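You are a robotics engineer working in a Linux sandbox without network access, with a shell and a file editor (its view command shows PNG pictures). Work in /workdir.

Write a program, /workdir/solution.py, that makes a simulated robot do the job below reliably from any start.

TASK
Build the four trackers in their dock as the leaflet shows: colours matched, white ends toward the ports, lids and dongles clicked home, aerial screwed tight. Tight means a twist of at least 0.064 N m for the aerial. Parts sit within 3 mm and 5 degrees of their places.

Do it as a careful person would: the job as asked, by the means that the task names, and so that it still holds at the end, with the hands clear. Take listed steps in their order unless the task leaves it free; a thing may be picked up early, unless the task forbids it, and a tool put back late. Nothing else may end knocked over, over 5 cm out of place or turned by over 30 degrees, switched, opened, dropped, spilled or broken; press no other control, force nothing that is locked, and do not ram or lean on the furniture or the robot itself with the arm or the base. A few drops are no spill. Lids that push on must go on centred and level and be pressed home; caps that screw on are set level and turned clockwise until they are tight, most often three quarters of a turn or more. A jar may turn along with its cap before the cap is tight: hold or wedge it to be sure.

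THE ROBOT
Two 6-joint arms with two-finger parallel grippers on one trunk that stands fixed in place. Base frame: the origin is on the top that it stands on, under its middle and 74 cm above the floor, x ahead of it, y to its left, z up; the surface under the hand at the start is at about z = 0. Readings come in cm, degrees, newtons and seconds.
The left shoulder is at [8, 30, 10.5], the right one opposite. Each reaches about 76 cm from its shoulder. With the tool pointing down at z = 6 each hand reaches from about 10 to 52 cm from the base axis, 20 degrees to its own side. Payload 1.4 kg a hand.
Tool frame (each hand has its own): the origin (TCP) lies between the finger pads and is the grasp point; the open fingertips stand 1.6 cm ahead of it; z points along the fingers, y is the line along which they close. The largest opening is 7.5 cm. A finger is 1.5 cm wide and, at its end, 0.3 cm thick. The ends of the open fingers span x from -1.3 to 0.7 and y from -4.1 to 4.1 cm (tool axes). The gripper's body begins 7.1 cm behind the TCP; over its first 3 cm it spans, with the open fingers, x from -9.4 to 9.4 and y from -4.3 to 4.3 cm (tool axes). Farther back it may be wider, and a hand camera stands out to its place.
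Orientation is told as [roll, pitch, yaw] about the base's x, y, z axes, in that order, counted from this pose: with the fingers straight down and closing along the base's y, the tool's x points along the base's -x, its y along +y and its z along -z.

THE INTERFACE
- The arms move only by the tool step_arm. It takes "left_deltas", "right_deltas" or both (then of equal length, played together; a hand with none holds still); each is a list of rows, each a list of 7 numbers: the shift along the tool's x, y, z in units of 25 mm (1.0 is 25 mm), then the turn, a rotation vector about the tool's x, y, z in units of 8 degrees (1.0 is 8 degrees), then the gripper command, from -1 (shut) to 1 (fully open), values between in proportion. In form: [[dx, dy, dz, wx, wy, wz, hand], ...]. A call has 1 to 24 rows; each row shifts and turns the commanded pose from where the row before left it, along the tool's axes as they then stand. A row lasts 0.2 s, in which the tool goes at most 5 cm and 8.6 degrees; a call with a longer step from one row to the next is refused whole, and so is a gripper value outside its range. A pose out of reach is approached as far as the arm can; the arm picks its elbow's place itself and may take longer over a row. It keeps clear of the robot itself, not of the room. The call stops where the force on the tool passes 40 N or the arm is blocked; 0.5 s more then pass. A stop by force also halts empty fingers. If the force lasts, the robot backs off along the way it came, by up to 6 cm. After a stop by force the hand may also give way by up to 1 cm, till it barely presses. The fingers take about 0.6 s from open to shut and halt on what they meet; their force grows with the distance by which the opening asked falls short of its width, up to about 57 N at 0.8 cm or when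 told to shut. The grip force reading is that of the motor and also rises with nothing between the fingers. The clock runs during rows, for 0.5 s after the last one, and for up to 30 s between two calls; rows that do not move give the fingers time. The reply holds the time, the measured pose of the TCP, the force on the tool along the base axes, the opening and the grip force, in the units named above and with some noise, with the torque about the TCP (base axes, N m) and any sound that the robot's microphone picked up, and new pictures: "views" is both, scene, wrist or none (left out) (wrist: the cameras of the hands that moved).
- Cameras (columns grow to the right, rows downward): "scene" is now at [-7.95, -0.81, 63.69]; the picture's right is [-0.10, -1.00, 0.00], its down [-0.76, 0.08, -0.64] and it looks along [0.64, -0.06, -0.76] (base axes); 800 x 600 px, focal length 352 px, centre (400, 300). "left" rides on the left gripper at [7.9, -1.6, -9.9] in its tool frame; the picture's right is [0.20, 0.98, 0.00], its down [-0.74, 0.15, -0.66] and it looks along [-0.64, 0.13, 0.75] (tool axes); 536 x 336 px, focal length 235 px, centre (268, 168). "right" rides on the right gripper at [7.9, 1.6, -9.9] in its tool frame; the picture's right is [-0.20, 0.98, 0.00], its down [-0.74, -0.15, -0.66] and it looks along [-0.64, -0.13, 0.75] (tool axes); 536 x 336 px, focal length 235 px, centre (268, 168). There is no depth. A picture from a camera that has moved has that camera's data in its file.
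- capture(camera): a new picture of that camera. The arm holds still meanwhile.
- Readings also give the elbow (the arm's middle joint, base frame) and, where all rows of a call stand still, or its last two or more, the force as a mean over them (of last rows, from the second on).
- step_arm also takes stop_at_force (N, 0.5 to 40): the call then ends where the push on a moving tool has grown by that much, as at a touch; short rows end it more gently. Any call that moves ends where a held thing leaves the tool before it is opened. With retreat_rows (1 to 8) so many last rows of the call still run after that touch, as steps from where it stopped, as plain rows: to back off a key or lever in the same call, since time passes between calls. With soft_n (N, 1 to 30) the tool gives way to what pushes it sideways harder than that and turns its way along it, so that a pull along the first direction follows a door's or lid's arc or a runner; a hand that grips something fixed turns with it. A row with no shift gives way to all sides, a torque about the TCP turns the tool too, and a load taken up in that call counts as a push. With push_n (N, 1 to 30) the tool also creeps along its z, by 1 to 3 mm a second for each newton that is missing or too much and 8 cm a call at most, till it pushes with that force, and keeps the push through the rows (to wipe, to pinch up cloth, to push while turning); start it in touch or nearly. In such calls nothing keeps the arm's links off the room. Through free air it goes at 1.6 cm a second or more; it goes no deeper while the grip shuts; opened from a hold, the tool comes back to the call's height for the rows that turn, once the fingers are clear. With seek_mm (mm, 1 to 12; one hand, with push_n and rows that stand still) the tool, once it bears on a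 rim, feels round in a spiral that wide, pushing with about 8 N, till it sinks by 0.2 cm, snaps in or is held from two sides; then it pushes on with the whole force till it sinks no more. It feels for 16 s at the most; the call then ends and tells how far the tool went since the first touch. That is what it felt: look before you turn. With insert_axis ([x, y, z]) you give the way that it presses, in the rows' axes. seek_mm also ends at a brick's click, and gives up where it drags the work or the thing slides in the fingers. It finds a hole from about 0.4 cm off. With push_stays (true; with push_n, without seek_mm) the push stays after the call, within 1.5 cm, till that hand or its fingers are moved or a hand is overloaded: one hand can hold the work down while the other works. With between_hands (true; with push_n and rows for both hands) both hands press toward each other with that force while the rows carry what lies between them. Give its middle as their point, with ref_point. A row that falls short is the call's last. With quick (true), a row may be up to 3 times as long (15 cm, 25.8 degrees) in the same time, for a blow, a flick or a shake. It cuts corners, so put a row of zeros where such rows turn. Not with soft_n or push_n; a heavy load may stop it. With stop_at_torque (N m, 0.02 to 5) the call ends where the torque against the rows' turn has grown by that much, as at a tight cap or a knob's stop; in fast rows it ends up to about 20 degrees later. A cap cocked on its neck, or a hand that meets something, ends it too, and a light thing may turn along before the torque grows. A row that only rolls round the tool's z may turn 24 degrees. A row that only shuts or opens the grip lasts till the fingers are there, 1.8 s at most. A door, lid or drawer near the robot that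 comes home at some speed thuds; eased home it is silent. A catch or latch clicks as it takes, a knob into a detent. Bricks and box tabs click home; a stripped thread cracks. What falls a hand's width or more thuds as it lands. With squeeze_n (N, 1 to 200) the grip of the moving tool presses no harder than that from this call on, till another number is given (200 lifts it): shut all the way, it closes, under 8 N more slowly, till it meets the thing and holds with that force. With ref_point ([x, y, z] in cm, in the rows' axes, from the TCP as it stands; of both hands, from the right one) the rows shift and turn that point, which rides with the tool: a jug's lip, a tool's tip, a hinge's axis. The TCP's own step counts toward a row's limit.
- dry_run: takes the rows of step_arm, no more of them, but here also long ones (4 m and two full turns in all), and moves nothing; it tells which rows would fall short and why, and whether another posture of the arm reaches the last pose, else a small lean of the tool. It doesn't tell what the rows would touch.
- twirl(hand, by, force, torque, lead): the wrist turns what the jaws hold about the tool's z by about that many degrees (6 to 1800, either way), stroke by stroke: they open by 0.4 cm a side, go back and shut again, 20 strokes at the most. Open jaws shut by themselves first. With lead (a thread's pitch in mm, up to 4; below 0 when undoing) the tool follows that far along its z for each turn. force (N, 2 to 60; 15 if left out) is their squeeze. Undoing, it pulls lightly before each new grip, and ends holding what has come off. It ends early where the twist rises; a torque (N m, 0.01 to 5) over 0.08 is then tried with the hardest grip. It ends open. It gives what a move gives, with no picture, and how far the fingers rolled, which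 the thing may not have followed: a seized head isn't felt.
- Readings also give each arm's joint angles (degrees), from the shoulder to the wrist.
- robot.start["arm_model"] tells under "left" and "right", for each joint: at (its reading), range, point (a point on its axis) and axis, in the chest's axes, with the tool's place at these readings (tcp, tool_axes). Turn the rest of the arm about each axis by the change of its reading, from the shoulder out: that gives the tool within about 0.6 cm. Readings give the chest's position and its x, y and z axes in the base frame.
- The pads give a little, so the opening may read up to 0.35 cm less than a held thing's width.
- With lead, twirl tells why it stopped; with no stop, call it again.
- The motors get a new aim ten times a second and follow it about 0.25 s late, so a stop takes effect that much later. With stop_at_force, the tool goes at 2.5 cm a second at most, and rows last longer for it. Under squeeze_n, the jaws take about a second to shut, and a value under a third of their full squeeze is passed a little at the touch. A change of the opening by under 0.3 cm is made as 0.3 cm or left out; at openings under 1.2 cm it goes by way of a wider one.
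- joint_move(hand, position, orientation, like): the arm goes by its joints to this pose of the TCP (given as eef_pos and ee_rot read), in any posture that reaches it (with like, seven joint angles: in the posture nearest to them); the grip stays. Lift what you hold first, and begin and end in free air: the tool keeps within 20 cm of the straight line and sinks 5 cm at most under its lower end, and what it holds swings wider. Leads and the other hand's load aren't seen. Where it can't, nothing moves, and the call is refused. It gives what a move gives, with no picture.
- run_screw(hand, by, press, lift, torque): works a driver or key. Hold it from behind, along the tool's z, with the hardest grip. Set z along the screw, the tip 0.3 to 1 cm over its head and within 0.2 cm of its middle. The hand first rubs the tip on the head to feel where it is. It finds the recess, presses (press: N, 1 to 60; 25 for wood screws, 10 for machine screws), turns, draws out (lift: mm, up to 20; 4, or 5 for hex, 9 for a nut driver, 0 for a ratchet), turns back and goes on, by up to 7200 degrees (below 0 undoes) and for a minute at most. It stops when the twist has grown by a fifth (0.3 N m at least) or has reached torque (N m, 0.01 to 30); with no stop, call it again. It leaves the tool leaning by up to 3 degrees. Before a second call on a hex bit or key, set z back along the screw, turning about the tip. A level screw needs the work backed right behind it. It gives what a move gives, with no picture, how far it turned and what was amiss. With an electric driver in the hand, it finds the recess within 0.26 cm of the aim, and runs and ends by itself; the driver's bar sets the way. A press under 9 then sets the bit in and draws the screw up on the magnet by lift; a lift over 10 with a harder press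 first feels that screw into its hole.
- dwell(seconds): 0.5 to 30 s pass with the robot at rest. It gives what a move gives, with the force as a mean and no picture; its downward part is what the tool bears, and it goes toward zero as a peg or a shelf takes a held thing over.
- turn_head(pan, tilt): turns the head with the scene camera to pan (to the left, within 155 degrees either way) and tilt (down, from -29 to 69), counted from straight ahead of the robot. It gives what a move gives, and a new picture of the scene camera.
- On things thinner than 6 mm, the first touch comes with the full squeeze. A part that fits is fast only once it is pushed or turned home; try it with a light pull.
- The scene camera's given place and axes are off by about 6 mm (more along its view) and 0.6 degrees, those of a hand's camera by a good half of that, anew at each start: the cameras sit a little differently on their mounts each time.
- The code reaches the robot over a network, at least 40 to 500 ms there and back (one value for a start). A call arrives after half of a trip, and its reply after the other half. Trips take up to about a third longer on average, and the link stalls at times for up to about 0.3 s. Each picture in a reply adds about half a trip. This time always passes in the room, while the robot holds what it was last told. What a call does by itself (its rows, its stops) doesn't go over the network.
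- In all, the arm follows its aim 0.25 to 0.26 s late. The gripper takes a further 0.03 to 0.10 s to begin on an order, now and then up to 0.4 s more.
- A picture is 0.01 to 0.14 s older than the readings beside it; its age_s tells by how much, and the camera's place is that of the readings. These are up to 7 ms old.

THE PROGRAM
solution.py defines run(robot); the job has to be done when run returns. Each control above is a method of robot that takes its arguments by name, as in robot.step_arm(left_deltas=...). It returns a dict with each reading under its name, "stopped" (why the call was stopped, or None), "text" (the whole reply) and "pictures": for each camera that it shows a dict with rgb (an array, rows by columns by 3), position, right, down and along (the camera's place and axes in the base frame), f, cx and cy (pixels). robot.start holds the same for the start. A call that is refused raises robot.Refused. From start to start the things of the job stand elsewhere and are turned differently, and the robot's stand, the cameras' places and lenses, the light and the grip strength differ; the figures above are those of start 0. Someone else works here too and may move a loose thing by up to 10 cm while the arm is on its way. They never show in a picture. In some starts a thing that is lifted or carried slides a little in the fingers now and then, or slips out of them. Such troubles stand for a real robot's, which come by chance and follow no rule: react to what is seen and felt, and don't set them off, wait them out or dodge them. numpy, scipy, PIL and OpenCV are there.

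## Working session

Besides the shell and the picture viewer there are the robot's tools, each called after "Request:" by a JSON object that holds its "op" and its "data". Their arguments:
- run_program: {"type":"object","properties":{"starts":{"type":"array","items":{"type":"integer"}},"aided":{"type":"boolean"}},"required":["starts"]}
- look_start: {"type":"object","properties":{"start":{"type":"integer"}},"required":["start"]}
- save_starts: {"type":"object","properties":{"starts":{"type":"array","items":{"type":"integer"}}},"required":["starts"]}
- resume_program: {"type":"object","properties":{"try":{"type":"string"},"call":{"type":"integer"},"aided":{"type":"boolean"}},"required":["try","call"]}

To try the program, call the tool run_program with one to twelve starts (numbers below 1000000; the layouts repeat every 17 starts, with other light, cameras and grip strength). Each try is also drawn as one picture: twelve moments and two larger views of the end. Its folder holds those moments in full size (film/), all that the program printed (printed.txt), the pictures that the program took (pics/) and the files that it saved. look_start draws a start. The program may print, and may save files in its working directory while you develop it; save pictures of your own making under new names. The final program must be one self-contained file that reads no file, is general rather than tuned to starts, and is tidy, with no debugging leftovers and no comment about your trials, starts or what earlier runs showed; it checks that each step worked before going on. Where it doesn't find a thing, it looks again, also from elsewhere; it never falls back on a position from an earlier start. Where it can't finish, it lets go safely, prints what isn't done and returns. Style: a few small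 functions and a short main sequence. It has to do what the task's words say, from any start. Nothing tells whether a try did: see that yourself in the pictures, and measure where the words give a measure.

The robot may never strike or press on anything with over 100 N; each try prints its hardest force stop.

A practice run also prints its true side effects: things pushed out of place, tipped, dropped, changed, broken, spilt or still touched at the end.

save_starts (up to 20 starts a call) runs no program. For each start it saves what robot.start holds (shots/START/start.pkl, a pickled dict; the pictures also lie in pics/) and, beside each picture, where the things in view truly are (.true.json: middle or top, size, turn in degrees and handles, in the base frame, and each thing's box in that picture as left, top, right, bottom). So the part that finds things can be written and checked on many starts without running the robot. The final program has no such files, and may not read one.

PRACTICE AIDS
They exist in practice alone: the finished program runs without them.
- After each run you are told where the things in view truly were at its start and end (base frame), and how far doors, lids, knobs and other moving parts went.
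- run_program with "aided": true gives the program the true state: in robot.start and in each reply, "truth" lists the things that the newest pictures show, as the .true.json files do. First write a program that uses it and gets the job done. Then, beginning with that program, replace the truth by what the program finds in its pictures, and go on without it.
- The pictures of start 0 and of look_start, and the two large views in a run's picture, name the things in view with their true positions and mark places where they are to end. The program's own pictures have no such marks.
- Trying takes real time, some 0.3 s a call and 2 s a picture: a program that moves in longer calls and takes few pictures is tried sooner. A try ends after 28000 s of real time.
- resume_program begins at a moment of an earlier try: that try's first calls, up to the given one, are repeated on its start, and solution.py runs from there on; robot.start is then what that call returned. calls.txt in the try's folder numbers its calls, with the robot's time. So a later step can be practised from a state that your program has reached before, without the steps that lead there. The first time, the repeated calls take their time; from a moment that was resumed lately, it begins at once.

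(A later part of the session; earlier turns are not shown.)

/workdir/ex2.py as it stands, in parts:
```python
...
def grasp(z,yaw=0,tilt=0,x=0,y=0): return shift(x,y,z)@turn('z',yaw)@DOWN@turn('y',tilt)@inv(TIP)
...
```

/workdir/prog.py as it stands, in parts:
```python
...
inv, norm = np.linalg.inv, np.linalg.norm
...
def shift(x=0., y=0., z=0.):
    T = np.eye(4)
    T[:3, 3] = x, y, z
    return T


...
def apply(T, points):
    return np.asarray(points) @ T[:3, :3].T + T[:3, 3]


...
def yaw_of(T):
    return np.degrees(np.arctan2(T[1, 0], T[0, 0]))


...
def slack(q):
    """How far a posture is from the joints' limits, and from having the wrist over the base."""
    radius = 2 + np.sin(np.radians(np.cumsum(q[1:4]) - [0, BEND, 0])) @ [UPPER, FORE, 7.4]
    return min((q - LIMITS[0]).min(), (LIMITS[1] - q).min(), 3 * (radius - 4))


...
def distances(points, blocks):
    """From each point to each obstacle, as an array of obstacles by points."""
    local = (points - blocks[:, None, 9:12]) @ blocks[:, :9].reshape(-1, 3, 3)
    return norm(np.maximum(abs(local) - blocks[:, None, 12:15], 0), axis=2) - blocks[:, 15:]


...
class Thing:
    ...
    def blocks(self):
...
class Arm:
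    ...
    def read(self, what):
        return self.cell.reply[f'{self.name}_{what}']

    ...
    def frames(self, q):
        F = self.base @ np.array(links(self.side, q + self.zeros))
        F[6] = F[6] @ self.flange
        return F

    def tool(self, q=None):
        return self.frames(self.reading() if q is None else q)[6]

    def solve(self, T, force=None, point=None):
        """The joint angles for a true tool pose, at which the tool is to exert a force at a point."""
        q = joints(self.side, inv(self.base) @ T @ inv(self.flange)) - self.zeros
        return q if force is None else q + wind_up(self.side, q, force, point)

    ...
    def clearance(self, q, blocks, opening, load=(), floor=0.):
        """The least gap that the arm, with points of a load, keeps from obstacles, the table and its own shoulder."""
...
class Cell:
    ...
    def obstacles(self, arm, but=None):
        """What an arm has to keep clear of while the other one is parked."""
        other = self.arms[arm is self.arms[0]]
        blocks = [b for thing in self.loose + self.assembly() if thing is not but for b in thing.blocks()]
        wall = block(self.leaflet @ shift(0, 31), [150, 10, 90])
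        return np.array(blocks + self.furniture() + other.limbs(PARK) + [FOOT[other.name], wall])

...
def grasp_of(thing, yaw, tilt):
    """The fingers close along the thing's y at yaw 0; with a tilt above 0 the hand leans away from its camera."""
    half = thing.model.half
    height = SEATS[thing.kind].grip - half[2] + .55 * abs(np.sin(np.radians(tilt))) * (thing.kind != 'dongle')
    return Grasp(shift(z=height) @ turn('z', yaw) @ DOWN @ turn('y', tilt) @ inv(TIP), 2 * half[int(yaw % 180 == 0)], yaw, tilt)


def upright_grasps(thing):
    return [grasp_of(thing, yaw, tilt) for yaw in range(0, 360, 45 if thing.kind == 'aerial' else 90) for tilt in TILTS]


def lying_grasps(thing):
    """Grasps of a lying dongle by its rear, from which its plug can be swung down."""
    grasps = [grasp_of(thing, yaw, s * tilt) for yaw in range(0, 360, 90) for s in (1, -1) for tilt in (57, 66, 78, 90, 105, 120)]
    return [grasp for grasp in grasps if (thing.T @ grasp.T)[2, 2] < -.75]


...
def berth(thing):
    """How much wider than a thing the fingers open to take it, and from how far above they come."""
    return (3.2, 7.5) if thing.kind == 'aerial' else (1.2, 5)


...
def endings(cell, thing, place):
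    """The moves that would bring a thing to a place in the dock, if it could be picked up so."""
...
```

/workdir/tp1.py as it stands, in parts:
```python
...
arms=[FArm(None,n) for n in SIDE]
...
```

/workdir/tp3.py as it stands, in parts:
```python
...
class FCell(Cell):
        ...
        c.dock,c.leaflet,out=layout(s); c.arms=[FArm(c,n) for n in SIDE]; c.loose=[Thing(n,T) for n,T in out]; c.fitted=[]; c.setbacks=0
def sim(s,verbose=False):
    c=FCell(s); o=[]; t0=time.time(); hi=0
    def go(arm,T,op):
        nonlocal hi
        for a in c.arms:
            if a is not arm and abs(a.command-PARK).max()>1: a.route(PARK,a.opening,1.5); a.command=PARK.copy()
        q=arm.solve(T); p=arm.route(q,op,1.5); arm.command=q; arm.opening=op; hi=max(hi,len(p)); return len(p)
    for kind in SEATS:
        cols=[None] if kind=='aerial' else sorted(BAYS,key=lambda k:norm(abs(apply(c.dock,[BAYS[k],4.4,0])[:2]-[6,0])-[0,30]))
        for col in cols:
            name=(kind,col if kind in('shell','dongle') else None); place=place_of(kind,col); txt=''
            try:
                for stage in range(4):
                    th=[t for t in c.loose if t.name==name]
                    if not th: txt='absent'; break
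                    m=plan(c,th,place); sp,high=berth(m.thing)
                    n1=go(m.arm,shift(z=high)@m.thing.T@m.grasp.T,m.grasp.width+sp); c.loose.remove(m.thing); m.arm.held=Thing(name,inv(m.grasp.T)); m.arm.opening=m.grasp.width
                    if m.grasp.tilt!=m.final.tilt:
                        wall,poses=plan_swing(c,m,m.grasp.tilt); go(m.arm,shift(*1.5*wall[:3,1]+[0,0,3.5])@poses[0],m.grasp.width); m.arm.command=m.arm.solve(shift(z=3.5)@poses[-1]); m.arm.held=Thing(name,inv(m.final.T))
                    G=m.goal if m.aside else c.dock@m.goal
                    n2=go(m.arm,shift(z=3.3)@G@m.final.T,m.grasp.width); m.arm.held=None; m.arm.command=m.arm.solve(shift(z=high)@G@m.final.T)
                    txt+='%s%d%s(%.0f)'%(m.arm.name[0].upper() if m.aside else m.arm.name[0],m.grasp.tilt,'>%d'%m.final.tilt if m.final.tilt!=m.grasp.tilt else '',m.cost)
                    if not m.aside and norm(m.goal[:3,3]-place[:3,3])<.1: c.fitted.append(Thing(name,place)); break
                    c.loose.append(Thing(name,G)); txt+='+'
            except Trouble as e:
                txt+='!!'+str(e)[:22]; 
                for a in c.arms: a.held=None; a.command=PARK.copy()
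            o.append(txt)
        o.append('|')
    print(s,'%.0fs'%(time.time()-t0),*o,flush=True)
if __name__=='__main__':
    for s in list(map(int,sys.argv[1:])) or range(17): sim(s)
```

```bash
cd /workdir; export OMP_NUM_THREADS=1; python3 - <<'E'
s=open('tp3.py').read()
s=s.replace("""                txt+='!!'+str(e)[:22]; 
""","""                txt+='!!'+str(e)[:22]; 
                if verbose: why(c,th,place,e,locals())
""").replace("def sim(s,","""def why(c,th,place,e,L):
    t=th[0]; print('  FAIL',t.name,t.T[:3,3].round(1),round(yaw_of(t.T)),e)
    if 'way' in str(e):
        tb=e.__traceback__
        while tb.tb_next: tb=tb.tb_next
        f=tb.tb_frame.f_locals; a=f['self']; print('   ',f['ends'].round(),[a.tool(q)[:3,3].round() for q in f['ends']],f['least'],a.held is not None, [round(slack(q)) for q in f['ends']]); return
    ends=endings(c,t,place); print('    ends',len(ends),[(m.arm.name[0],m.final.yaw,m.final.tilt,m.grasp.tilt,round(m.cost)) for m in ends[:5]])
    near=sorted((round(float(distances(t.T[None,:3,3],np.array(o.blocks())).min()),1),o.kind) for o in c.loose if o is not t)[:3]; print('    near',near,'leaf',apply(inv(c.leaflet),t.T[:3,3]).round(1),'dock',apply(inv(c.dock),t.T[:3,3]).round(1))
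    sp,high=berth(t)
    for a in c.arms:
        B=c.obstacles(a,t); o=[]
        for g in (upright_grasps(t) if t.T[2,2]>.7 else lying_grasps(t)):
            Q=[a.solve(shift(z=z)@t.T@g.T) for z in(0,.7,high/2,high)]
            if slack(Q[0])>-3: o.append('%d,%d:%.0f/%.0f/%.1f/%.1f'%(g.yaw,g.tilt,slack(Q[0]),slack(Q[3]),a.clearance(Q[0],B,g.width+sp),min(a.clearance(q,B,g.width+sp) for q in Q[1:])))
        if o: print('    ',a.name,*o[:26])
def sim(s,""").replace("range(17): sim(s)","range(17): sim(s,True)")
open('tp3.py','w').write(s)
E
(timeout 560 python3 tp3.py 0 3 6 7 8 > v/p1.txt 2>&1 &  timeout 560 python3 tp3.py 10 12 13 15 16 > v/p2.txt 2>&1; wait); cat v/p1.txt v/p2.txt | grep -v "|"
```

```text
  FAIL ('shell', 'green') [30.3 28.   1. ] -135 the left arm found no clear way
    [[ 73.  52.  35.  91.  98.  81.]
 [  3. -10. 124.  54.  79. -40.]] [array([ 18., -15.,   9.]), array([30., 28.,  8.])] [2.533 3.933] False [-3, 34]
  FAIL ('battery', None) [20.7 28.2  0.8] 116 the left arm found no clear way
    [[ 59.  62.  14.  90.  84. -22.]
 [ -0. -18. 131.  67.  90.  26.]] [array([ 32., -13.,  11.]), array([21., 28.,  8.])] [4.244 3.37 ] False [-8, 21]
  FAIL ('aerial', None) [ 66.7 -36.6   4.9] 70 no arm can bring it to its place
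    ends 736 [('r', 0, 0, 0, 0), ('r', 45, 0, 0, 0), ('r', 90, 0, 0, 0), ('r', 135, 0, 0, 0), ('r', 180, 0, 0, 0)]
    near [(4.2, 'dongle'), (4.4, 'rack'), (12.4, 'dongle')] leaf [ 40.  -14.    4.9] dock [  7.6 -50.7   2.4]
     right 270,-38:24/-8/1.4/2.1 315,-38:8/-8/1.4/1.9
  FAIL ('shell', 'yellow') [-12.4   0.6   1. ] -127 the left arm found no clear way
    [[  0. -25.  76.  65.  90.   0.]
 [146.  28.  95.  70. 126. -67.]] [array([32., 30., 40.]), array([-13.,   1.,   7.])] [5.671 0.035] False [23, 18]
  FAIL ('dongle', 'yellow') [ 66.6 -32.4   0.7] 144 no arm can bring it to its place
    ends 192 [('r', 90, 0, 57, 0), ('r', 90, 0, 66, 2), ('r', 90, 0, 78, 4), ('r', 90, 0, 90, 7), ('r', 270, 0, -57, 0)]
    near [(0.5, 'rack'), (3.4, 'aerial'), (17.2, 'dongle')] leaf [ 37.1 -11.    0.7] dock [ 10.7 -47.9  -1.8]
  FAIL ('shell', 'red') [ 19.3 -26.5   1. ] 9 the left arm found no clear way
    [[ 61.  64.  14.  82.  78. -29.]
 [  0. -25.  76.  65.  90.   0.]] [array([ 30., -17.,   9.]), array([32., 30., 40.])] [ 3.052 13.427] False [-8, 23]
  FAIL ('dongle', 'yellow') [ 47.2 -24.5   0.6] 76 no arm can bring it to its place
    ends 56 [('r', 90, 0, 57, 0), ('r', 90, 0, 66, 2), ('r', 90, 0, 78, 5), ('r', 90, 0, 90, 7), ('r', 270, 0, -57, 0)]
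    near [(20.2, 'dongle'), (25.7, 'shell'), (31.7, 'rack')] leaf [ 4.5 -4.5  0.6] dock [ 2.4 14.8 -1.9]
     right 270,-90:16/4/-0.5/-0.5 270,-105:40/30/-1.3/-1.2 270,-120:63/52/-1.0/-0.8
  FAIL ('dongle', 'yellow') [ 65.1 -25.3   0.6] 102 no arm can bring it to its place
    ends 72 [('r', 270, 0, -57, 0), ('r', 270, 0, -66, 2), ('r', 270, 0, -78, 5), ('r', 270, 0, -90, 7), ('r', 450, 0, 57, 0)]
    near [(6.1, 'rack'), (16.1, 'dongle')] leaf [30.8 -7.4  0.6] dock [-35.1 -12.1  -1.9]
  FAIL ('battery', None) [40.1 17.   0.8] -153 the left arm found no clear way
    [[  66.   50.   41.   90.   90. -115.]
 [   0.  -25.   76.   65.   90.    0.]] [array([ 29., -13.,   9.]), array([32., 30., 40.])] [ 3.849 13.427] False [-2, 23]
  FAIL ('dongle', 'red') [ 54.9 -53.9   0.6] 12 no arm can bring it to its place
    ends 72 [('r', 90, 0, 57, 0), ('r', 90, 0, 66, 2), ('r', 90, 0, 78, 4), ('r', 90, 0, 90, 7), ('r', 270, 0, -57, 0)]
    near [(12.1, 'rack'), (47.7, 'battery')] leaf [34.1  2.7  0.6] dock [30.2 24.1 -1.9]
     right 90,120:-3/-3/-0.5/-0.5 270,-120:20/-8/-0.8/-0.5
  FAIL ('dongle', 'yellow') [ 52.7 -56.9   0.6] -28 no arm can bring it to its place
    ends 48 [('r', 90, 0, 57, 1), ('r', 90, 0, 66, 2), ('r', 90, 0, 78, 5), ('r', 90, 0, 90, 7), ('r', 270, 0, -57, 1)]
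    near [(8.2, 'rack'), (18.2, 'dongle')] leaf [36.9  1.   0.6] dock [33.3 17.8 -1.9]
  FAIL ('lid', None) [ 61.4 -56.3   0.7] 87 no arm can bring it to its place
    ends 56 [('r', 90, 0, 0, 0), ('r', 270, 0, 0, 0), ('r', 270, 0, 0, 0), ('r', 450, 0, 0, 0), ('r', 180, 0, 0, 0)]
    near [(19.0, 'rack'), (21.7, 'dongle'), (28.1, 'dongle')] leaf [39.4 10.4  0.7] dock [-27.1  32.3  -1.8]
     right 270,-38:22/2/0.4/1.1
  FAIL ('lid', None) [ 47.5 -62.3   0.7] 58 the left arm found no clear way
    [[  67.   47.   43.   90.   90. -113.]
 [   0.  -25.   76.   65.   90.    0.]] [array([ 28., -12.,  11.]), array([32., 30., 40.])] [ 4.329 13.427] False [-2, 23]
  FAIL ('dongle', 'green') [ 52.5 -52.9   0.6] 12 no arm can bring it to its place
    ends 40 [('r', 270, 0, -57, 0), ('r', 270, 0, -66, 2), ('r', 270, 0, -78, 5), ('r', 270, 0, -90, 7), ('r', 450, 0, 57, 0)]
    near [(11.5, 'dongle'), (22.1, 'rack'), (24.8, 'dongle')] leaf [31.9  4.   0.6] dock [-36.5 -20.2  -1.9]
     right 90,120:-2/-2/-0.5/-0.5 270,-120:35/23/-1.0/-0.7
  FAIL ('dongle', 'red') [ 21.1 -30.4   0.6] -63 no arm can bring it to its place
    ends 72 [('r', 90, -8, 57, 0), ('r', 90, -8, 66, 2), ('r', 90, -8, 78, 5), ('r', 90, -8, 90, 7), ('r', 270, -8, -57, 0)]
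    near [(25.4, 'rack')] leaf [ 10.5 -31.4   0.6] dock [ 10.4 -11.9  -1.9]
     right 90,57:16/16/-3.5/-3.5 90,66:19/22/-3.7/-3.7 90,78:26/25/-3.7/-3.6 90,90:32/21/-2.4/-2.1 90,105:28/15/-0.3/-0.3 90,120:20/8/-0.5/-0.5 270,-57:8/10/-4.2/-4.2 270,-66:10/10/-4.3/-4.3 270,-78:-1/-1/-4.3/-4.3
```

```bash
cd /workdir; export OMP_NUM_THREADS=1; cat > tp4.py <<'E'
from tp3 import *
def detail(c,a,tool,op,but):
    q=a.solve(tool); F=a.frames(q); B=c.obstacles(a,but)
    hand=apply(F[6],a.balls[:,:3]+a.balls[:,4:]*[0,op/2,0]); D=distances(hand,B)-a.balls[:,3]; i,j=np.unravel_index(D.argmin(),D.shape)
    limb = np.vstack([np.linspace(apply(F[2], [-4, 0, 0]), F[3, :3, 3], 5), F[[2, 4], :3, 3]]); L=distances(limb,B)-4.5; k,l=np.unravel_index(L.argmin(),L.shape)
    z=hand[:,2]-a.balls[:,3]
    print('q',q.round(),'blk %.1f'%D.min(),B[i,9:].round(1),a.balls[j].round(1),'table %.1f'%z.min(),a.balls[z.argmin()].round(1),'limb %.1f'%L.min(),B[k,9:].round(1),l,'all %.1f'%a.clearance(q,B,op))
if __name__=='__main__':
  for s,n in((8,'red'),(16,'red'),(6,'yellow')):
    c=FCell(s); t=[t for t in c.loose if t.name==('dongle',n)][0]
    for y,tl in((270,-120),(90,120),(90,105),(270,-105)):
        g=grasp_of(t,y,tl); detail(c,c.arms[1],t.T@g.T,3,t)
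E
python3 tp4.py
```

```text
q [-23.  59.  42.  61. 114.  51.] blk -0.8 [ 61.3 -19.6  11.8  21.   15.3   3.    0. ] [  8.6   1.8 -10.7   2.5   0. ] table 0.3 [0.6 0.1 1.4 0.1 1. ] limb 7.4 [ 61.3 -19.6  11.8  21.   15.3   3.    0. ] 6 all -0.8
q [ -15.   49.   70.   46.  116. -121.] blk -0.5 [ 61.3 -19.6  11.8  21.   15.3   3.    0. ] [ -9.4  -4.3 -10.    0.5   0. ] table 0.3 [-0.5  0.1  1.4  0.1  1. ] limb 2.2 [ 61.3 -19.6  11.8  21.   15.3   3.    0. ] 6 all -0.5
q [ -19.   56.   50.   66.  103. -122.] blk 1.3 [ 61.3 -19.6  11.8  21.   15.3   3.    0. ] [ -9.4  -4.3 -10.    0.5   0. ] table 0.5 [-0.5 -0.1  1.4  0.1 -1. ] limb 4.7 [ 61.3 -19.6  11.8  21.   15.3   3.    0. ] 6 all 0.5
q [-27.  73.  14.  84. 102.  50.] blk 0.4 [ 48.4 -52.5   0.6   0.9   0.6   2.2   0. ] [ 0.5 -0.4 -0.2  0.2 -1. ] table -0.3 [0.6 0.2 1.4 0.1 1. ] limb 10.9 [ 61.3 -19.6  11.8  21.   15.3   3.    0. ] 6 all -0.3
q [  4.  -5. 136.  77. 101. 160.] blk 1.9 [ 21.3 -38.    0.7   2.2   3.    0.7   0. ] [-1.2  0.3  0.7  0.1  1. ] table 0.3 [0.6 0.1 1.4 0.1 1. ] limb 11.7 [ 33.  -20.    1.2  14.5   6.5   1.2   0. ] 6 all 0.3
q [ 11.  16. 125.  68.  98. -14.] blk -0.3 [ 33.  -20.    1.2  14.5   6.5   1.2   0. ] [-4.6 -1.3 -3.1  0.3 -1. ] table 0.3 [-0.5  0.1  1.4  0.1  1. ] limb 7.1 [ 33.  -20.    1.2  14.5   6.5   1.2   0. ] 6 all -0.3
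q [  8.   0. 134.  60.  95. -18.] blk 1.1 [ 33.  -20.    1.2  14.5   6.5   1.2   0. ] [-4.6 -1.3 -3.1  0.3 -1. ] table 0.5 [-0.5 -0.1  1.4  0.1 -1. ] limb 10.0 [ 33.  -20.    1.2  14.5   6.5   1.2   0. ] 6 all -0.3
q [ -3. -22. 145.  69.  97. 151.] blk 1.6 [ 21.3 -38.    0.7   2.2   3.    0.7   0. ] [-1.2  0.3  0.7  0.1  1. ] table 0.4 [0.6 0.1 1.4 0.1 1. ] limb 13.4 [ 33.  -20.    1.2  14.5   6.5   1.2   0. ] 6 all -1.2
q [ 10.  21. 107.  25. 102.  21.] blk 2.0 [ 32.5 -21.6   1.2  14.5   6.5   1.2   0. ] [  8.6   1.8 -10.7   2.5   0. ] table 0.3 [0.6 0.2 1.4 0.1 1. ] limb 12.1 [ 62.  -20.   11.8  21.   15.3   3.    0. ] 6 all 0.3
q [  16.   13.  129.   12.  104. -154.] blk 0.4 [ 32.5 -21.6   1.2  14.5   6.5   1.2   0. ] [-6.2  1.9 -4.9  0.4  1. ] table 0.3 [-0.5  0.1  1.4  0.1  1. ] limb 7.1 [ 32.5 -21.6   1.2  14.5   6.5   1.2   0. ] 6 all 0.3
q [  12.   18.  112.   36.   97. -154.] blk 2.4 [ 62.  -20.   11.8  21.   15.3   3.    0. ] [ 0.6 -0.2  1.4  0.1 -1. ] table 0.5 [-0.5 -0.1  1.4  0.1 -1. ] limb 10.0 [ 32.5 -21.6   1.2  14.5   6.5   1.2   0. ] 6 all 0.5
q [ 7. 32. 86. 48. 95. 21.] blk 1.5 [ 62.  -20.   11.8  21.   15.3   3.    0. ] [-9.4  4.3 -7.2  0.5  0. ] table 0.4 [0.6 0.1 1.4 0.1 1. ] limb 8.4 [ 62.  -20.   11.8  21.   15.3   3.    0. ] 6 all 0.4
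```

```bash
cd /workdir; cat mk.sh; wc -l src/*.py
```

```text
#!/bin/bash
cd /workdir && cat src/[1-9]_*.py > prog.py
  181 src/1_geometry.py
  167 src/2_things.py
  326 src/3_vision.py
  138 src/4_arm.py
  198 src/5_cell.py
  168 src/6_plan.py
 1178 total
```

```bash
cd /workdir; cat src/1_geometry.py src/2_things.py
```

```text
"""Builds the four trackers in their dock, in the leaflet's order: aerial, shells, batteries, lids, dongles.

Lengths are in cm, angles in degrees, forces in N. Poses are 4x4 matrices in the base frame unless said otherwise.
"""
from collections import namedtuple
from itertools import product

import cv2
import numpy as np
from scipy.spatial.transform import Rotation

inv, norm = np.linalg.inv, np.linalg.norm
rng = np.random.default_rng(0)


class Trouble(Exception):
    """A step did not work as planned."""


# ---------------------------------------------------------------- Poses

def shift(x=0., y=0., z=0.):
    T = np.eye(4)
    T[:3, 3] = x, y, z
    return T


def turn(axis, degrees):
    c, s = np.cos(np.radians(degrees)), np.sin(np.radians(degrees))
    i, j = {'x': (1, 2), 'y': (2, 0), 'z': (0, 1)}[axis]
    T = np.eye(4)
    T[i, i], T[i, j], T[j, i], T[j, j] = c, -s, s, c
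    return T


def frame(origin, y, z):
    """The pose with these y and z axes."""
    T = shift(*origin)
    T[:3, :3] = np.c_[np.cross(y, z), y, z]
    return T


def pose(v):
    """The pose of a shift and a rotation vector (radians)."""
    T = shift(*v[:3])
    T[:3, :3] = cv2.Rodrigues(np.array(v[3:], float))[0]
    return T


def vector(T):
    return np.r_[T[:3, 3], Rotation.from_matrix(T[:3, :3]).as_rotvec()]


def apply(T, points):
    return np.asarray(points) @ T[:3, :3].T + T[:3, 3]


def unit(v):
    return v / np.maximum(norm(v, axis=-1, keepdims=True), 1e-9)


def yaw_of(T):
    return np.degrees(np.arctan2(T[1, 0], T[0, 0]))


def apart(A, B):
    """Distance and angle between two poses."""
    v = vector(inv(A) @ B)
    return norm(v[:3]), np.degrees(norm(v[3:]))


def about(point, R):
    return shift(*point) @ R @ shift(*-np.asarray(point, float))


def grid(*axes):
    return np.array(list(product(*axes)), float)


CORNERS = grid(*[(-1, 1)] * 3)


# ---------------------------------------------------------------- The robot's build

SIDE = {'left': 1, 'right': -1}
UPPER, FORE, BEND = 26.4, np.hypot(24.5, 6), np.degrees(np.arctan2(6, 24.5))
LIMITS = np.array([[-140, -88, BEND + 8, -88, 10, -118], [165, 118, 175, 88, 170, 118]])
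STIFFNESS = np.array([80, 80, 80, 10, 10, 10.])  # N m per radian
FRICTION = np.array([.24, .55, .35, .27, .4, .35])  # how far each joint trails its command
PARK = np.array([0, -25, 76, 65, 90, 0.])
DOWN, TIP = turn('y', 180), shift(0, 0, 1.55)
MOUNT = {'left': shift(7.93, -1.655, -9.91) @ turn('x', -10) @ turn('y', -40) @ turn('z', 74.56),
         'right': shift(7.91, 1.655, -9.97) @ turn('x', 10) @ turn('y', -40) @ turn('z', 105.3)}
# A finger's corners in the tool frame, with y counted from its pad.
FINGER = np.array([[.69, .01, 1.547], [.619, .296, 1.481], [.642, .751, -1.172], [.649, 3.061, -6.719],
                   [-.61, -.024, 1.459], [-8.391, .381, -6.885], [.92, .3, -6.7]])


def links(side, q):
    """The frames of the six joints and of the tool."""
    frames = [shift(6, 30 * side, 10.5) @ turn('z', -side * q[0])]
    for offset, axis, angle in (((2, 0, 0), 'y', q[1]), ((0, 0, UPPER), 'y', q[2]), ((-6, 0, 24.5), 'y', q[3]),
                                ((0, 0, 7.4), 'x', side * (90 - q[4])), ((0, 0, 0), 'z', -side * q[5])):
        step = turn(axis, angle)
        step[:3, 3] = offset
        frames.append(frames[-1] @ step)
    return frames + [frames[-1] @ shift(4.4, 0, 16.63)]


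def joints(side, T):
    """The joint angles that give this tool pose; out of reach they break LIMITS."""
    wrist = apply(T, [-4.4, 0, -16.63]) - [6, 30 * side, 10.5]
    swing = np.degrees(np.arctan2(wrist[1], wrist[0]))
    L = turn('z', -swing) @ T
    pitch, lean = np.degrees(np.arctan2(L[0, 2], L[2, 2])) % 360, -np.degrees(np.arcsin(np.clip(L[1, 2], -1, 1)))
    r = np.hypot(*wrist[:2]) - 2 - 7.4 * np.sin(np.radians(pitch))
    z = wrist[2] - 7.4 * np.cos(np.radians(pitch))
    bend = np.arccos(np.clip((r * r + z * z - UPPER ** 2 - FORE ** 2) / (2 * UPPER * FORE), -1, 1))
    shoulder = np.degrees(np.arctan2(r, z) - np.arctan2(FORE * np.sin(bend), UPPER + FORE * np.cos(bend)))
    elbow = np.degrees(bend) + BEND
    roll = yaw_of(turn('x', -lean) @ turn('y', -pitch) @ L)
    return np.array([-side * swing, shoulder, elbow, pitch - shoulder - elbow, 90 - side * lean, -side * roll])


def slack(q):
    """How far a posture is from the joints' limits, and from having the wrist over the base."""
    radius = 2 + np.sin(np.radians(np.cumsum(q[1:4]) - [0, BEND, 0])) @ [UPPER, FORE, 7.4]
    return min((q - LIMITS[0]).min(), (LIMITS[1] - q).min(), 3 * (radius - 4))


def wind_up(side, q, force, point):
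    """How far the soft joints must be commanded beyond q to exert a force at a point."""
    F = links(side, q)
    axes = np.array([-side * F[0][:3, 2], F[1][:3, 1], F[2][:3, 1], F[3][:3, 1], -side * F[4][:3, 0], -side * F[5][:3, 2]])
    levers = (point - np.array([f[:3, 3] for f in F[:6]])) / 100
    return np.degrees((axes * np.cross(levers, force)).sum(1) / STIFFNESS)


def hand_balls(name):
    """Balls (x, y, z, radius, direction in which they open) that stand for a shut hand."""
    balls = []
    for z in (1.45, .7, -.2, -1.2, -2.2, -3.1, -4, -4.9, -5.8, -6.7, -9):
        back, thick = max(-8.4, .93 * z - 2), np.interp(-z, [-1.5, 1.17, 6.7], [.3, .75, 3.06])
        r = np.interp(-z, [-1.5, 7], [.1, .45])
        for x, y, s in product(np.linspace(back + r, .7 - r, 3 + int(-back / 1.4)), (r, thick - r), (1, -1)):
            balls.append([x, s * y, z, r, s])
    balls += [[*p, .5, 0] for p in grid(np.linspace(-9.4, 1, 7), np.linspace(-4.3, 4.3, 6), [-7.2])]
    balls += [[*p, .5, 0] for p in grid([-9.4, -4.2, 1], [-4.3, 0, 4.3], [-10])]
    camera = apply(MOUNT[name], [0, 0, -1])
    balls += [[*p, 1.2, 0] for p in np.linspace([-2, 0, -11], camera, 7)] + [[*camera, 2.5, 0]]
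    return np.array(balls + [[-4.4, 0, z, 3.8, 0] for z in (-12, -15, -18)])


def block(T, half, radius=0.):
    """An obstacle: a box, grown by a radius."""
    return np.r_[T[:3, :3].ravel(), T[:3, 3], half, radius]


def capsule(a, b, radius):
    a, b = np.array(a, float), np.array(b, float)
    z = unit(b - a)
    return block(frame((a + b) / 2, unit(np.cross(z, [.6, .8, .01])), z), [0, 0, norm(b - a) / 2], radius)


def distances(points, blocks):
    """From each point to each obstacle, as an array of obstacles by points."""
    local = (points - blocks[:, None, 9:12]) @ blocks[:, :9].reshape(-1, 3, 3)
    return norm(np.maximum(abs(local) - blocks[:, None, 12:15], 0), axis=2) - blocks[:, 15:]


def outline(obstacle):
    """Points whose hull holds an obstacle."""
    corners = CORNERS * obstacle[12:15] @ obstacle[:9].reshape(3, 3).T + obstacle[9:12]
    return (corners[:, None] + obstacle[15] * unit(grid(*[(-1, 0, 1)] * 3))).reshape(-1, 3)


FOOT = {name: capsule([6, 30 * side, 0], [6, 30 * side, 10.5], 6.7) for name, side in SIDE.items()}
STAND = [capsule([0, 0, 4], [-16, 0, 58], 4.4), capsule([0, 0, 0], [0, 0, 4], 6.2),
         *(block(shift(6, 30 * side, .4), [3.8, 10.2, .5]) for side in (1, -1))]


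# ---------------------------------------------------------------- What the things look like

class Prism:
    """An upright prism with rounded corners: 'solid', a 'hole' in those before it, or 'paint' on them."""

    def __init__(self, kind, colour, centre, half, z0, z1, corner=0.):
        self.kind, self.colour = kind, np.array(colour, float)
        steps = np.linspace(0, np.pi / 2, 6 if corner > .35 else 3)
        angles = (np.arange(4)[:, None] * np.pi / 2 + steps).ravel()
        signs = np.repeat([[1, 1], [-1, 1], [-1, -1], [1, -1]], len(steps), 0)
        ring = centre + signs * (np.array(half) - corner) + corner * np.c_[np.cos(angles), np.sin(angles)]
        ring = ring[norm(ring - np.roll(ring, 1, 0), axis=1) > 1e-6]
        after = np.roll(ring, -1, 0)
        out = unit((after - ring)[:, ::-1] * [1, -1])
        self.normals = np.vstack([np.c_[out, np.zeros(len(out))], [0, 0, 1], [0, 0, -1]])
        self.offsets = np.r_[(out * ring).sum(1), z1, -z0]
        self.lines = [(np.r_[a, z1], np.r_[b, z1]) for a, b in zip(ring, after)]
        if kind != 'paint':
            self.lines += [(np.r_[a, z0], np.r_[b, z0]) for a, b in zip(ring, after)]
            self.lines += [(np.r_[a, z0], np.r_[a, z1]) for a in ring]

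    def span(self, eye, rays):
        """Where rays enter and leave the prism."""
        slope = rays @ self.normals.T
        t = (self.offsets - self.normals @ eye) / np.where(abs(slope) < 1e-9, 1e-9, slope)
        return np.where(slope < 0, t, -1e9).max(1), np.where(slope < 0, 1e9, t).min(1)


class Model:
    def __init__(self, half, *prisms):
        self.half, self.prisms = np.array(half), prisms
        samples = []
        for a, b in (line for prism in prisms for line in prism.lines):
            length = norm(b - a)
            n = int(min(length / .22 + .5, 6 + length))
            samples += [(a + (i + .5) / n * (b - a), (b - a) / length) for i in range(n)]
        self.points, self.tangents = np.array(samples).transpose(1, 0, 2)

    def cast(self, T, eye, rays):
        """The depth and the colour that rays meet."""
        eye, rays = apply(inv(T), eye), rays @ T[:3, :3]
        depth, colour = np.full(len(rays), 1e6), np.ones((len(rays), 3))
        for prism in self.prisms:
            enter, leave = prism.span(eye, rays)
            if prism.kind == 'solid':
                hit = (0 < enter) & (enter < np.minimum(leave, depth))
            else:
                hit = (enter <= depth + 1e-3) & (depth - 1e-3 <= leave)
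            depth[hit] = {'solid': enter, 'hole': leave, 'paint': depth}[prism.kind][hit]
            colour[hit] = prism.colour
        return depth, colour


def paint(colour, centre, half, z, corner=0.):
    return Prism('paint', colour, centre, half, z - .01, z, corner)


def rod(colour, radius, z0, z1):
    return Prism('solid', colour, (0, 0), (radius, radius), z0, z1, radius)


# Colours are relative to the table's.
HUES = {'red': (.78, .2, .2), 'yellow': (1.02, .8, .19), 'green': (.19, .6, .31), 'blue': (.2, .35, .84)}
WHITE, GREY, BLACK, WOOD = (1.12, 1.12, 1.15), (.62, .68, .78), (.19, .2, .22), (.78, .57, .35)
BAYS = {'red': -10.5, 'yellow': -3.5, 'green': 3.5, 'blue': 10.5}
DOCK_TOP, BAY_Y, PORT_Y = 2.5, -2.2, 4.4


def dock_model():
    """The dock's origin is the middle of its top."""
    prisms = [Prism('solid', GREY, (0, 0), (14.46, 6.485), -DOCK_TOP, 0, .5)]
    for colour, x in BAYS.items():
        prisms += [paint(HUES[colour], (x + s * 1.425, PORT_Y), (.37, 1.195), 0) for s in (-1, 1)]
        prisms += [paint(HUES[colour], (x, -5.9), (2.19, .39), 0), paint(WHITE, (x, 1.345), (.815, .267), 0),
                   Prism('hole', BLACK, (x, PORT_Y), (.625, .254), -1, 0)]
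    return Model((14.46, 6.485, DOCK_TOP), *prisms)


def part_model(kind, colour):
    """A part's origin is the middle of its box; white ends are toward +y, a dongle's plug toward -z."""
    hue = np.array(HUES.get(colour, BLACK))
    if kind == 'shell':
        return Model((2.18, 2.99, .925), Prism('solid', hue, (0, 0), (2.18, 2.99), -.925, .565, .3),
                     Prism('solid', hue, (0, 0), (1.83, 2.66), .565, .925, .2),
                     Prism('hole', hue * .6, (0, -.2), (1.555, 2.07), 0, .925),
                     paint(WHITE, (0, 2.265), (1.225, .3), .925), paint((.12, .29, .18), (0, -.2), (1.19, 1.7), 0))
    if kind == 'battery':
        return Model((1.48, 1.98, .785), Prism('solid', (.26, .27, .3), (0, -.44), (1.48, 1.54), -.785, .785),
                     Prism('solid', WHITE, (0, 1.54), (1.48, .44), -.785, .785),
                     paint((.42, .43, .46), (0, -.4), (1.05, .8), .785))
    if kind == 'lid':
        return Model((2.18, 2.98, .705), Prism('solid', BLACK, (0, 0), (2.18, 2.98), -.705, .705, .3),
                     paint((.33, .35, .41), (0, 0), (1.12, 1.12), .705, 1.12), paint(WHITE, (0, 0), (.33, .33), .705, .33))
    if kind == 'dongle':
        return Model((.885, .56, 2.2), Prism('solid', hue, (0, 0), (.885, .56), -1.1, 2.2, .15),
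                     Prism('solid', (.62, .63, .65), (0, 0), (.59, .21), -2.2, -1.1))
    if kind == 'aerial':
        return Model((.76, .76, 4.25), rod((.62, .42, .12), .79, -4.25, -3.25), rod(BLACK, .75, -3.25, .35),
                     rod(BLACK, .5, .35, 2.25), rod(BLACK, .44, 2.25, 4.1))
    return Model((4.65, 7.2, .9), Prism('solid', WOOD, (-2.85, 0), (1.8, 7.2), -.9, .9),
                 Prism('solid', WOOD, (1.8, 0), (2.85, 2), -.9, -.4),
                 *(Prism('hole', BLACK, (-2.85, y), (.65, .28), 0, .9) for y in (-5.4, -1.8, 1.8, 5.4)))


DOCK = dock_model()
STOCK = {('rack', None): 1, ('aerial', None): 1, ('lid', None): 4, ('battery', None): 4,
         **{(kind, colour): 1 for kind in ('shell', 'dongle') for colour in HUES}}
MODELS = {name: part_model(*name) for name in STOCK}
Seat = namedtuple('Seat', [
    'y', 'z',  # the part's place in the dock
    'rest', 'rim',  # how far over its place it rests unpressed, and first meets a rim
    'corner',  # the corner of its foot that finds the rim; below zero, from outside
    'grip', 'spare',  # how far over its foot the fingertips go, and how far they open to let go
    'push', 'turns'])  # the least push that clicks it home, and the turns that leave it the same
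SEATS = {'aerial': Seat(PORT_Y, 4.25, .28, 1, (0, 0), 2, 2, 0, range(0, 360, 45)),
         'shell': Seat(BAY_Y, .425, 0, .5, (2.18, 2.99), .8, .7, 0, [0]),
         'battery': Seat(BAY_Y - .2, 1.285, 0, .85, (1.48, 1.98), 1, .7, 0, [0]),
         'lid': Seat(BAY_Y, 1.8, .1, .3, (-1.9, -2.7), .5, .7, 22, [0, 180]),
         'dongle': Seat(PORT_Y, 1.3, .55, .9, (.6, .22), 3.5, .35, 16, [0, 180])}
# The leaflet's board (origin: the middle of its foot; y runs up it): patches of ink and of blank paper.
BOARD = turn('x', 60)
INK = np.vstack([grid(np.linspace(-18.5, .5, 8), [28.5]), grid([-17.5, -15, -12.5, 3, 5, 7, 13, 15, 17], [18.7]),
                 grid([-17.5, -15, -12.5, 3, 5.5, 8, 13, 15.5, 18], [5.9])])
PAPER = np.vstack([grid([5, 9, 13, 17], [28.5]), grid([-17, -13, -7, -3, 3, 7, 13, 17], [1.8, 14.6]),
                   grid([-17, -13, -7, -3, 3, 7, 13, 17], [22.8]), grid([3, 7, 13, 17], [10])])


def place_of(kind, colour):
    """Where a part belongs, in the dock's frame."""
    return shift(BAYS.get(colour, 0), SEATS[kind].y, SEATS[kind].z)


def twins(kind):
    """Turns of a part that a picture hardly tells apart."""
    if kind == 'battery':
        return [about([0, -.44, 0], turn('z', yaw)) for yaw in (0, 90, 180, 270)]
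    return [np.eye(4)] + {'dongle': [about([0, 0, .55], DOWN)], 'shell': [turn('z', 180)]}.get(kind, [])


class Thing:
    def __init__(self, name, T, quality=1.):
        self.name, self.kind, self.model, self.T, self.quality = name, name[0], MODELS[name], T, quality

    def overlaps(self, other):
        same_sort = (self.kind == 'rack') == (other.kind == 'rack')
        return same_sort and norm(self.T[:2, 3] - other.T[:2, 3]) < .85 * (self.model.half[0] + other.model.half[0])

    def blocks(self):
        T = self.T
        if self.kind == 'aerial':
            return [block(T @ shift(0, 0, -1.9), [0, 0, 1.9], .78), block(T @ shift(0, 0, 2), [0, 0, 1.8], .46)]
        if self.kind == 'rack':
            return [block(T @ shift(-2.85), [1.8, 7.2, .9]), block(T @ shift(1.8, 0, -.65), [2.85, 2, .25])]
        return [block(T, self.model.half)]


def resting_poses(name, tumbled):
    """The ways in which a thing may lie on the table, before it is turned about the vertical."""
    kind, half = name[0], MODELS[name].half
    upright, on_side = shift(z=half[2]), shift(z=half[0]) @ turn('y', 90)
    if kind == 'dongle':
        return [shift(z=half[1]) @ turn('x', 90), on_side]
    if kind == 'aerial':
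        return [shift(z=.6) @ upright] + [on_side] * tumbled
    return [upright] + [upright @ DOWN, on_side, on_side @ DOWN] * (tumbled and kind != 'rack')
```

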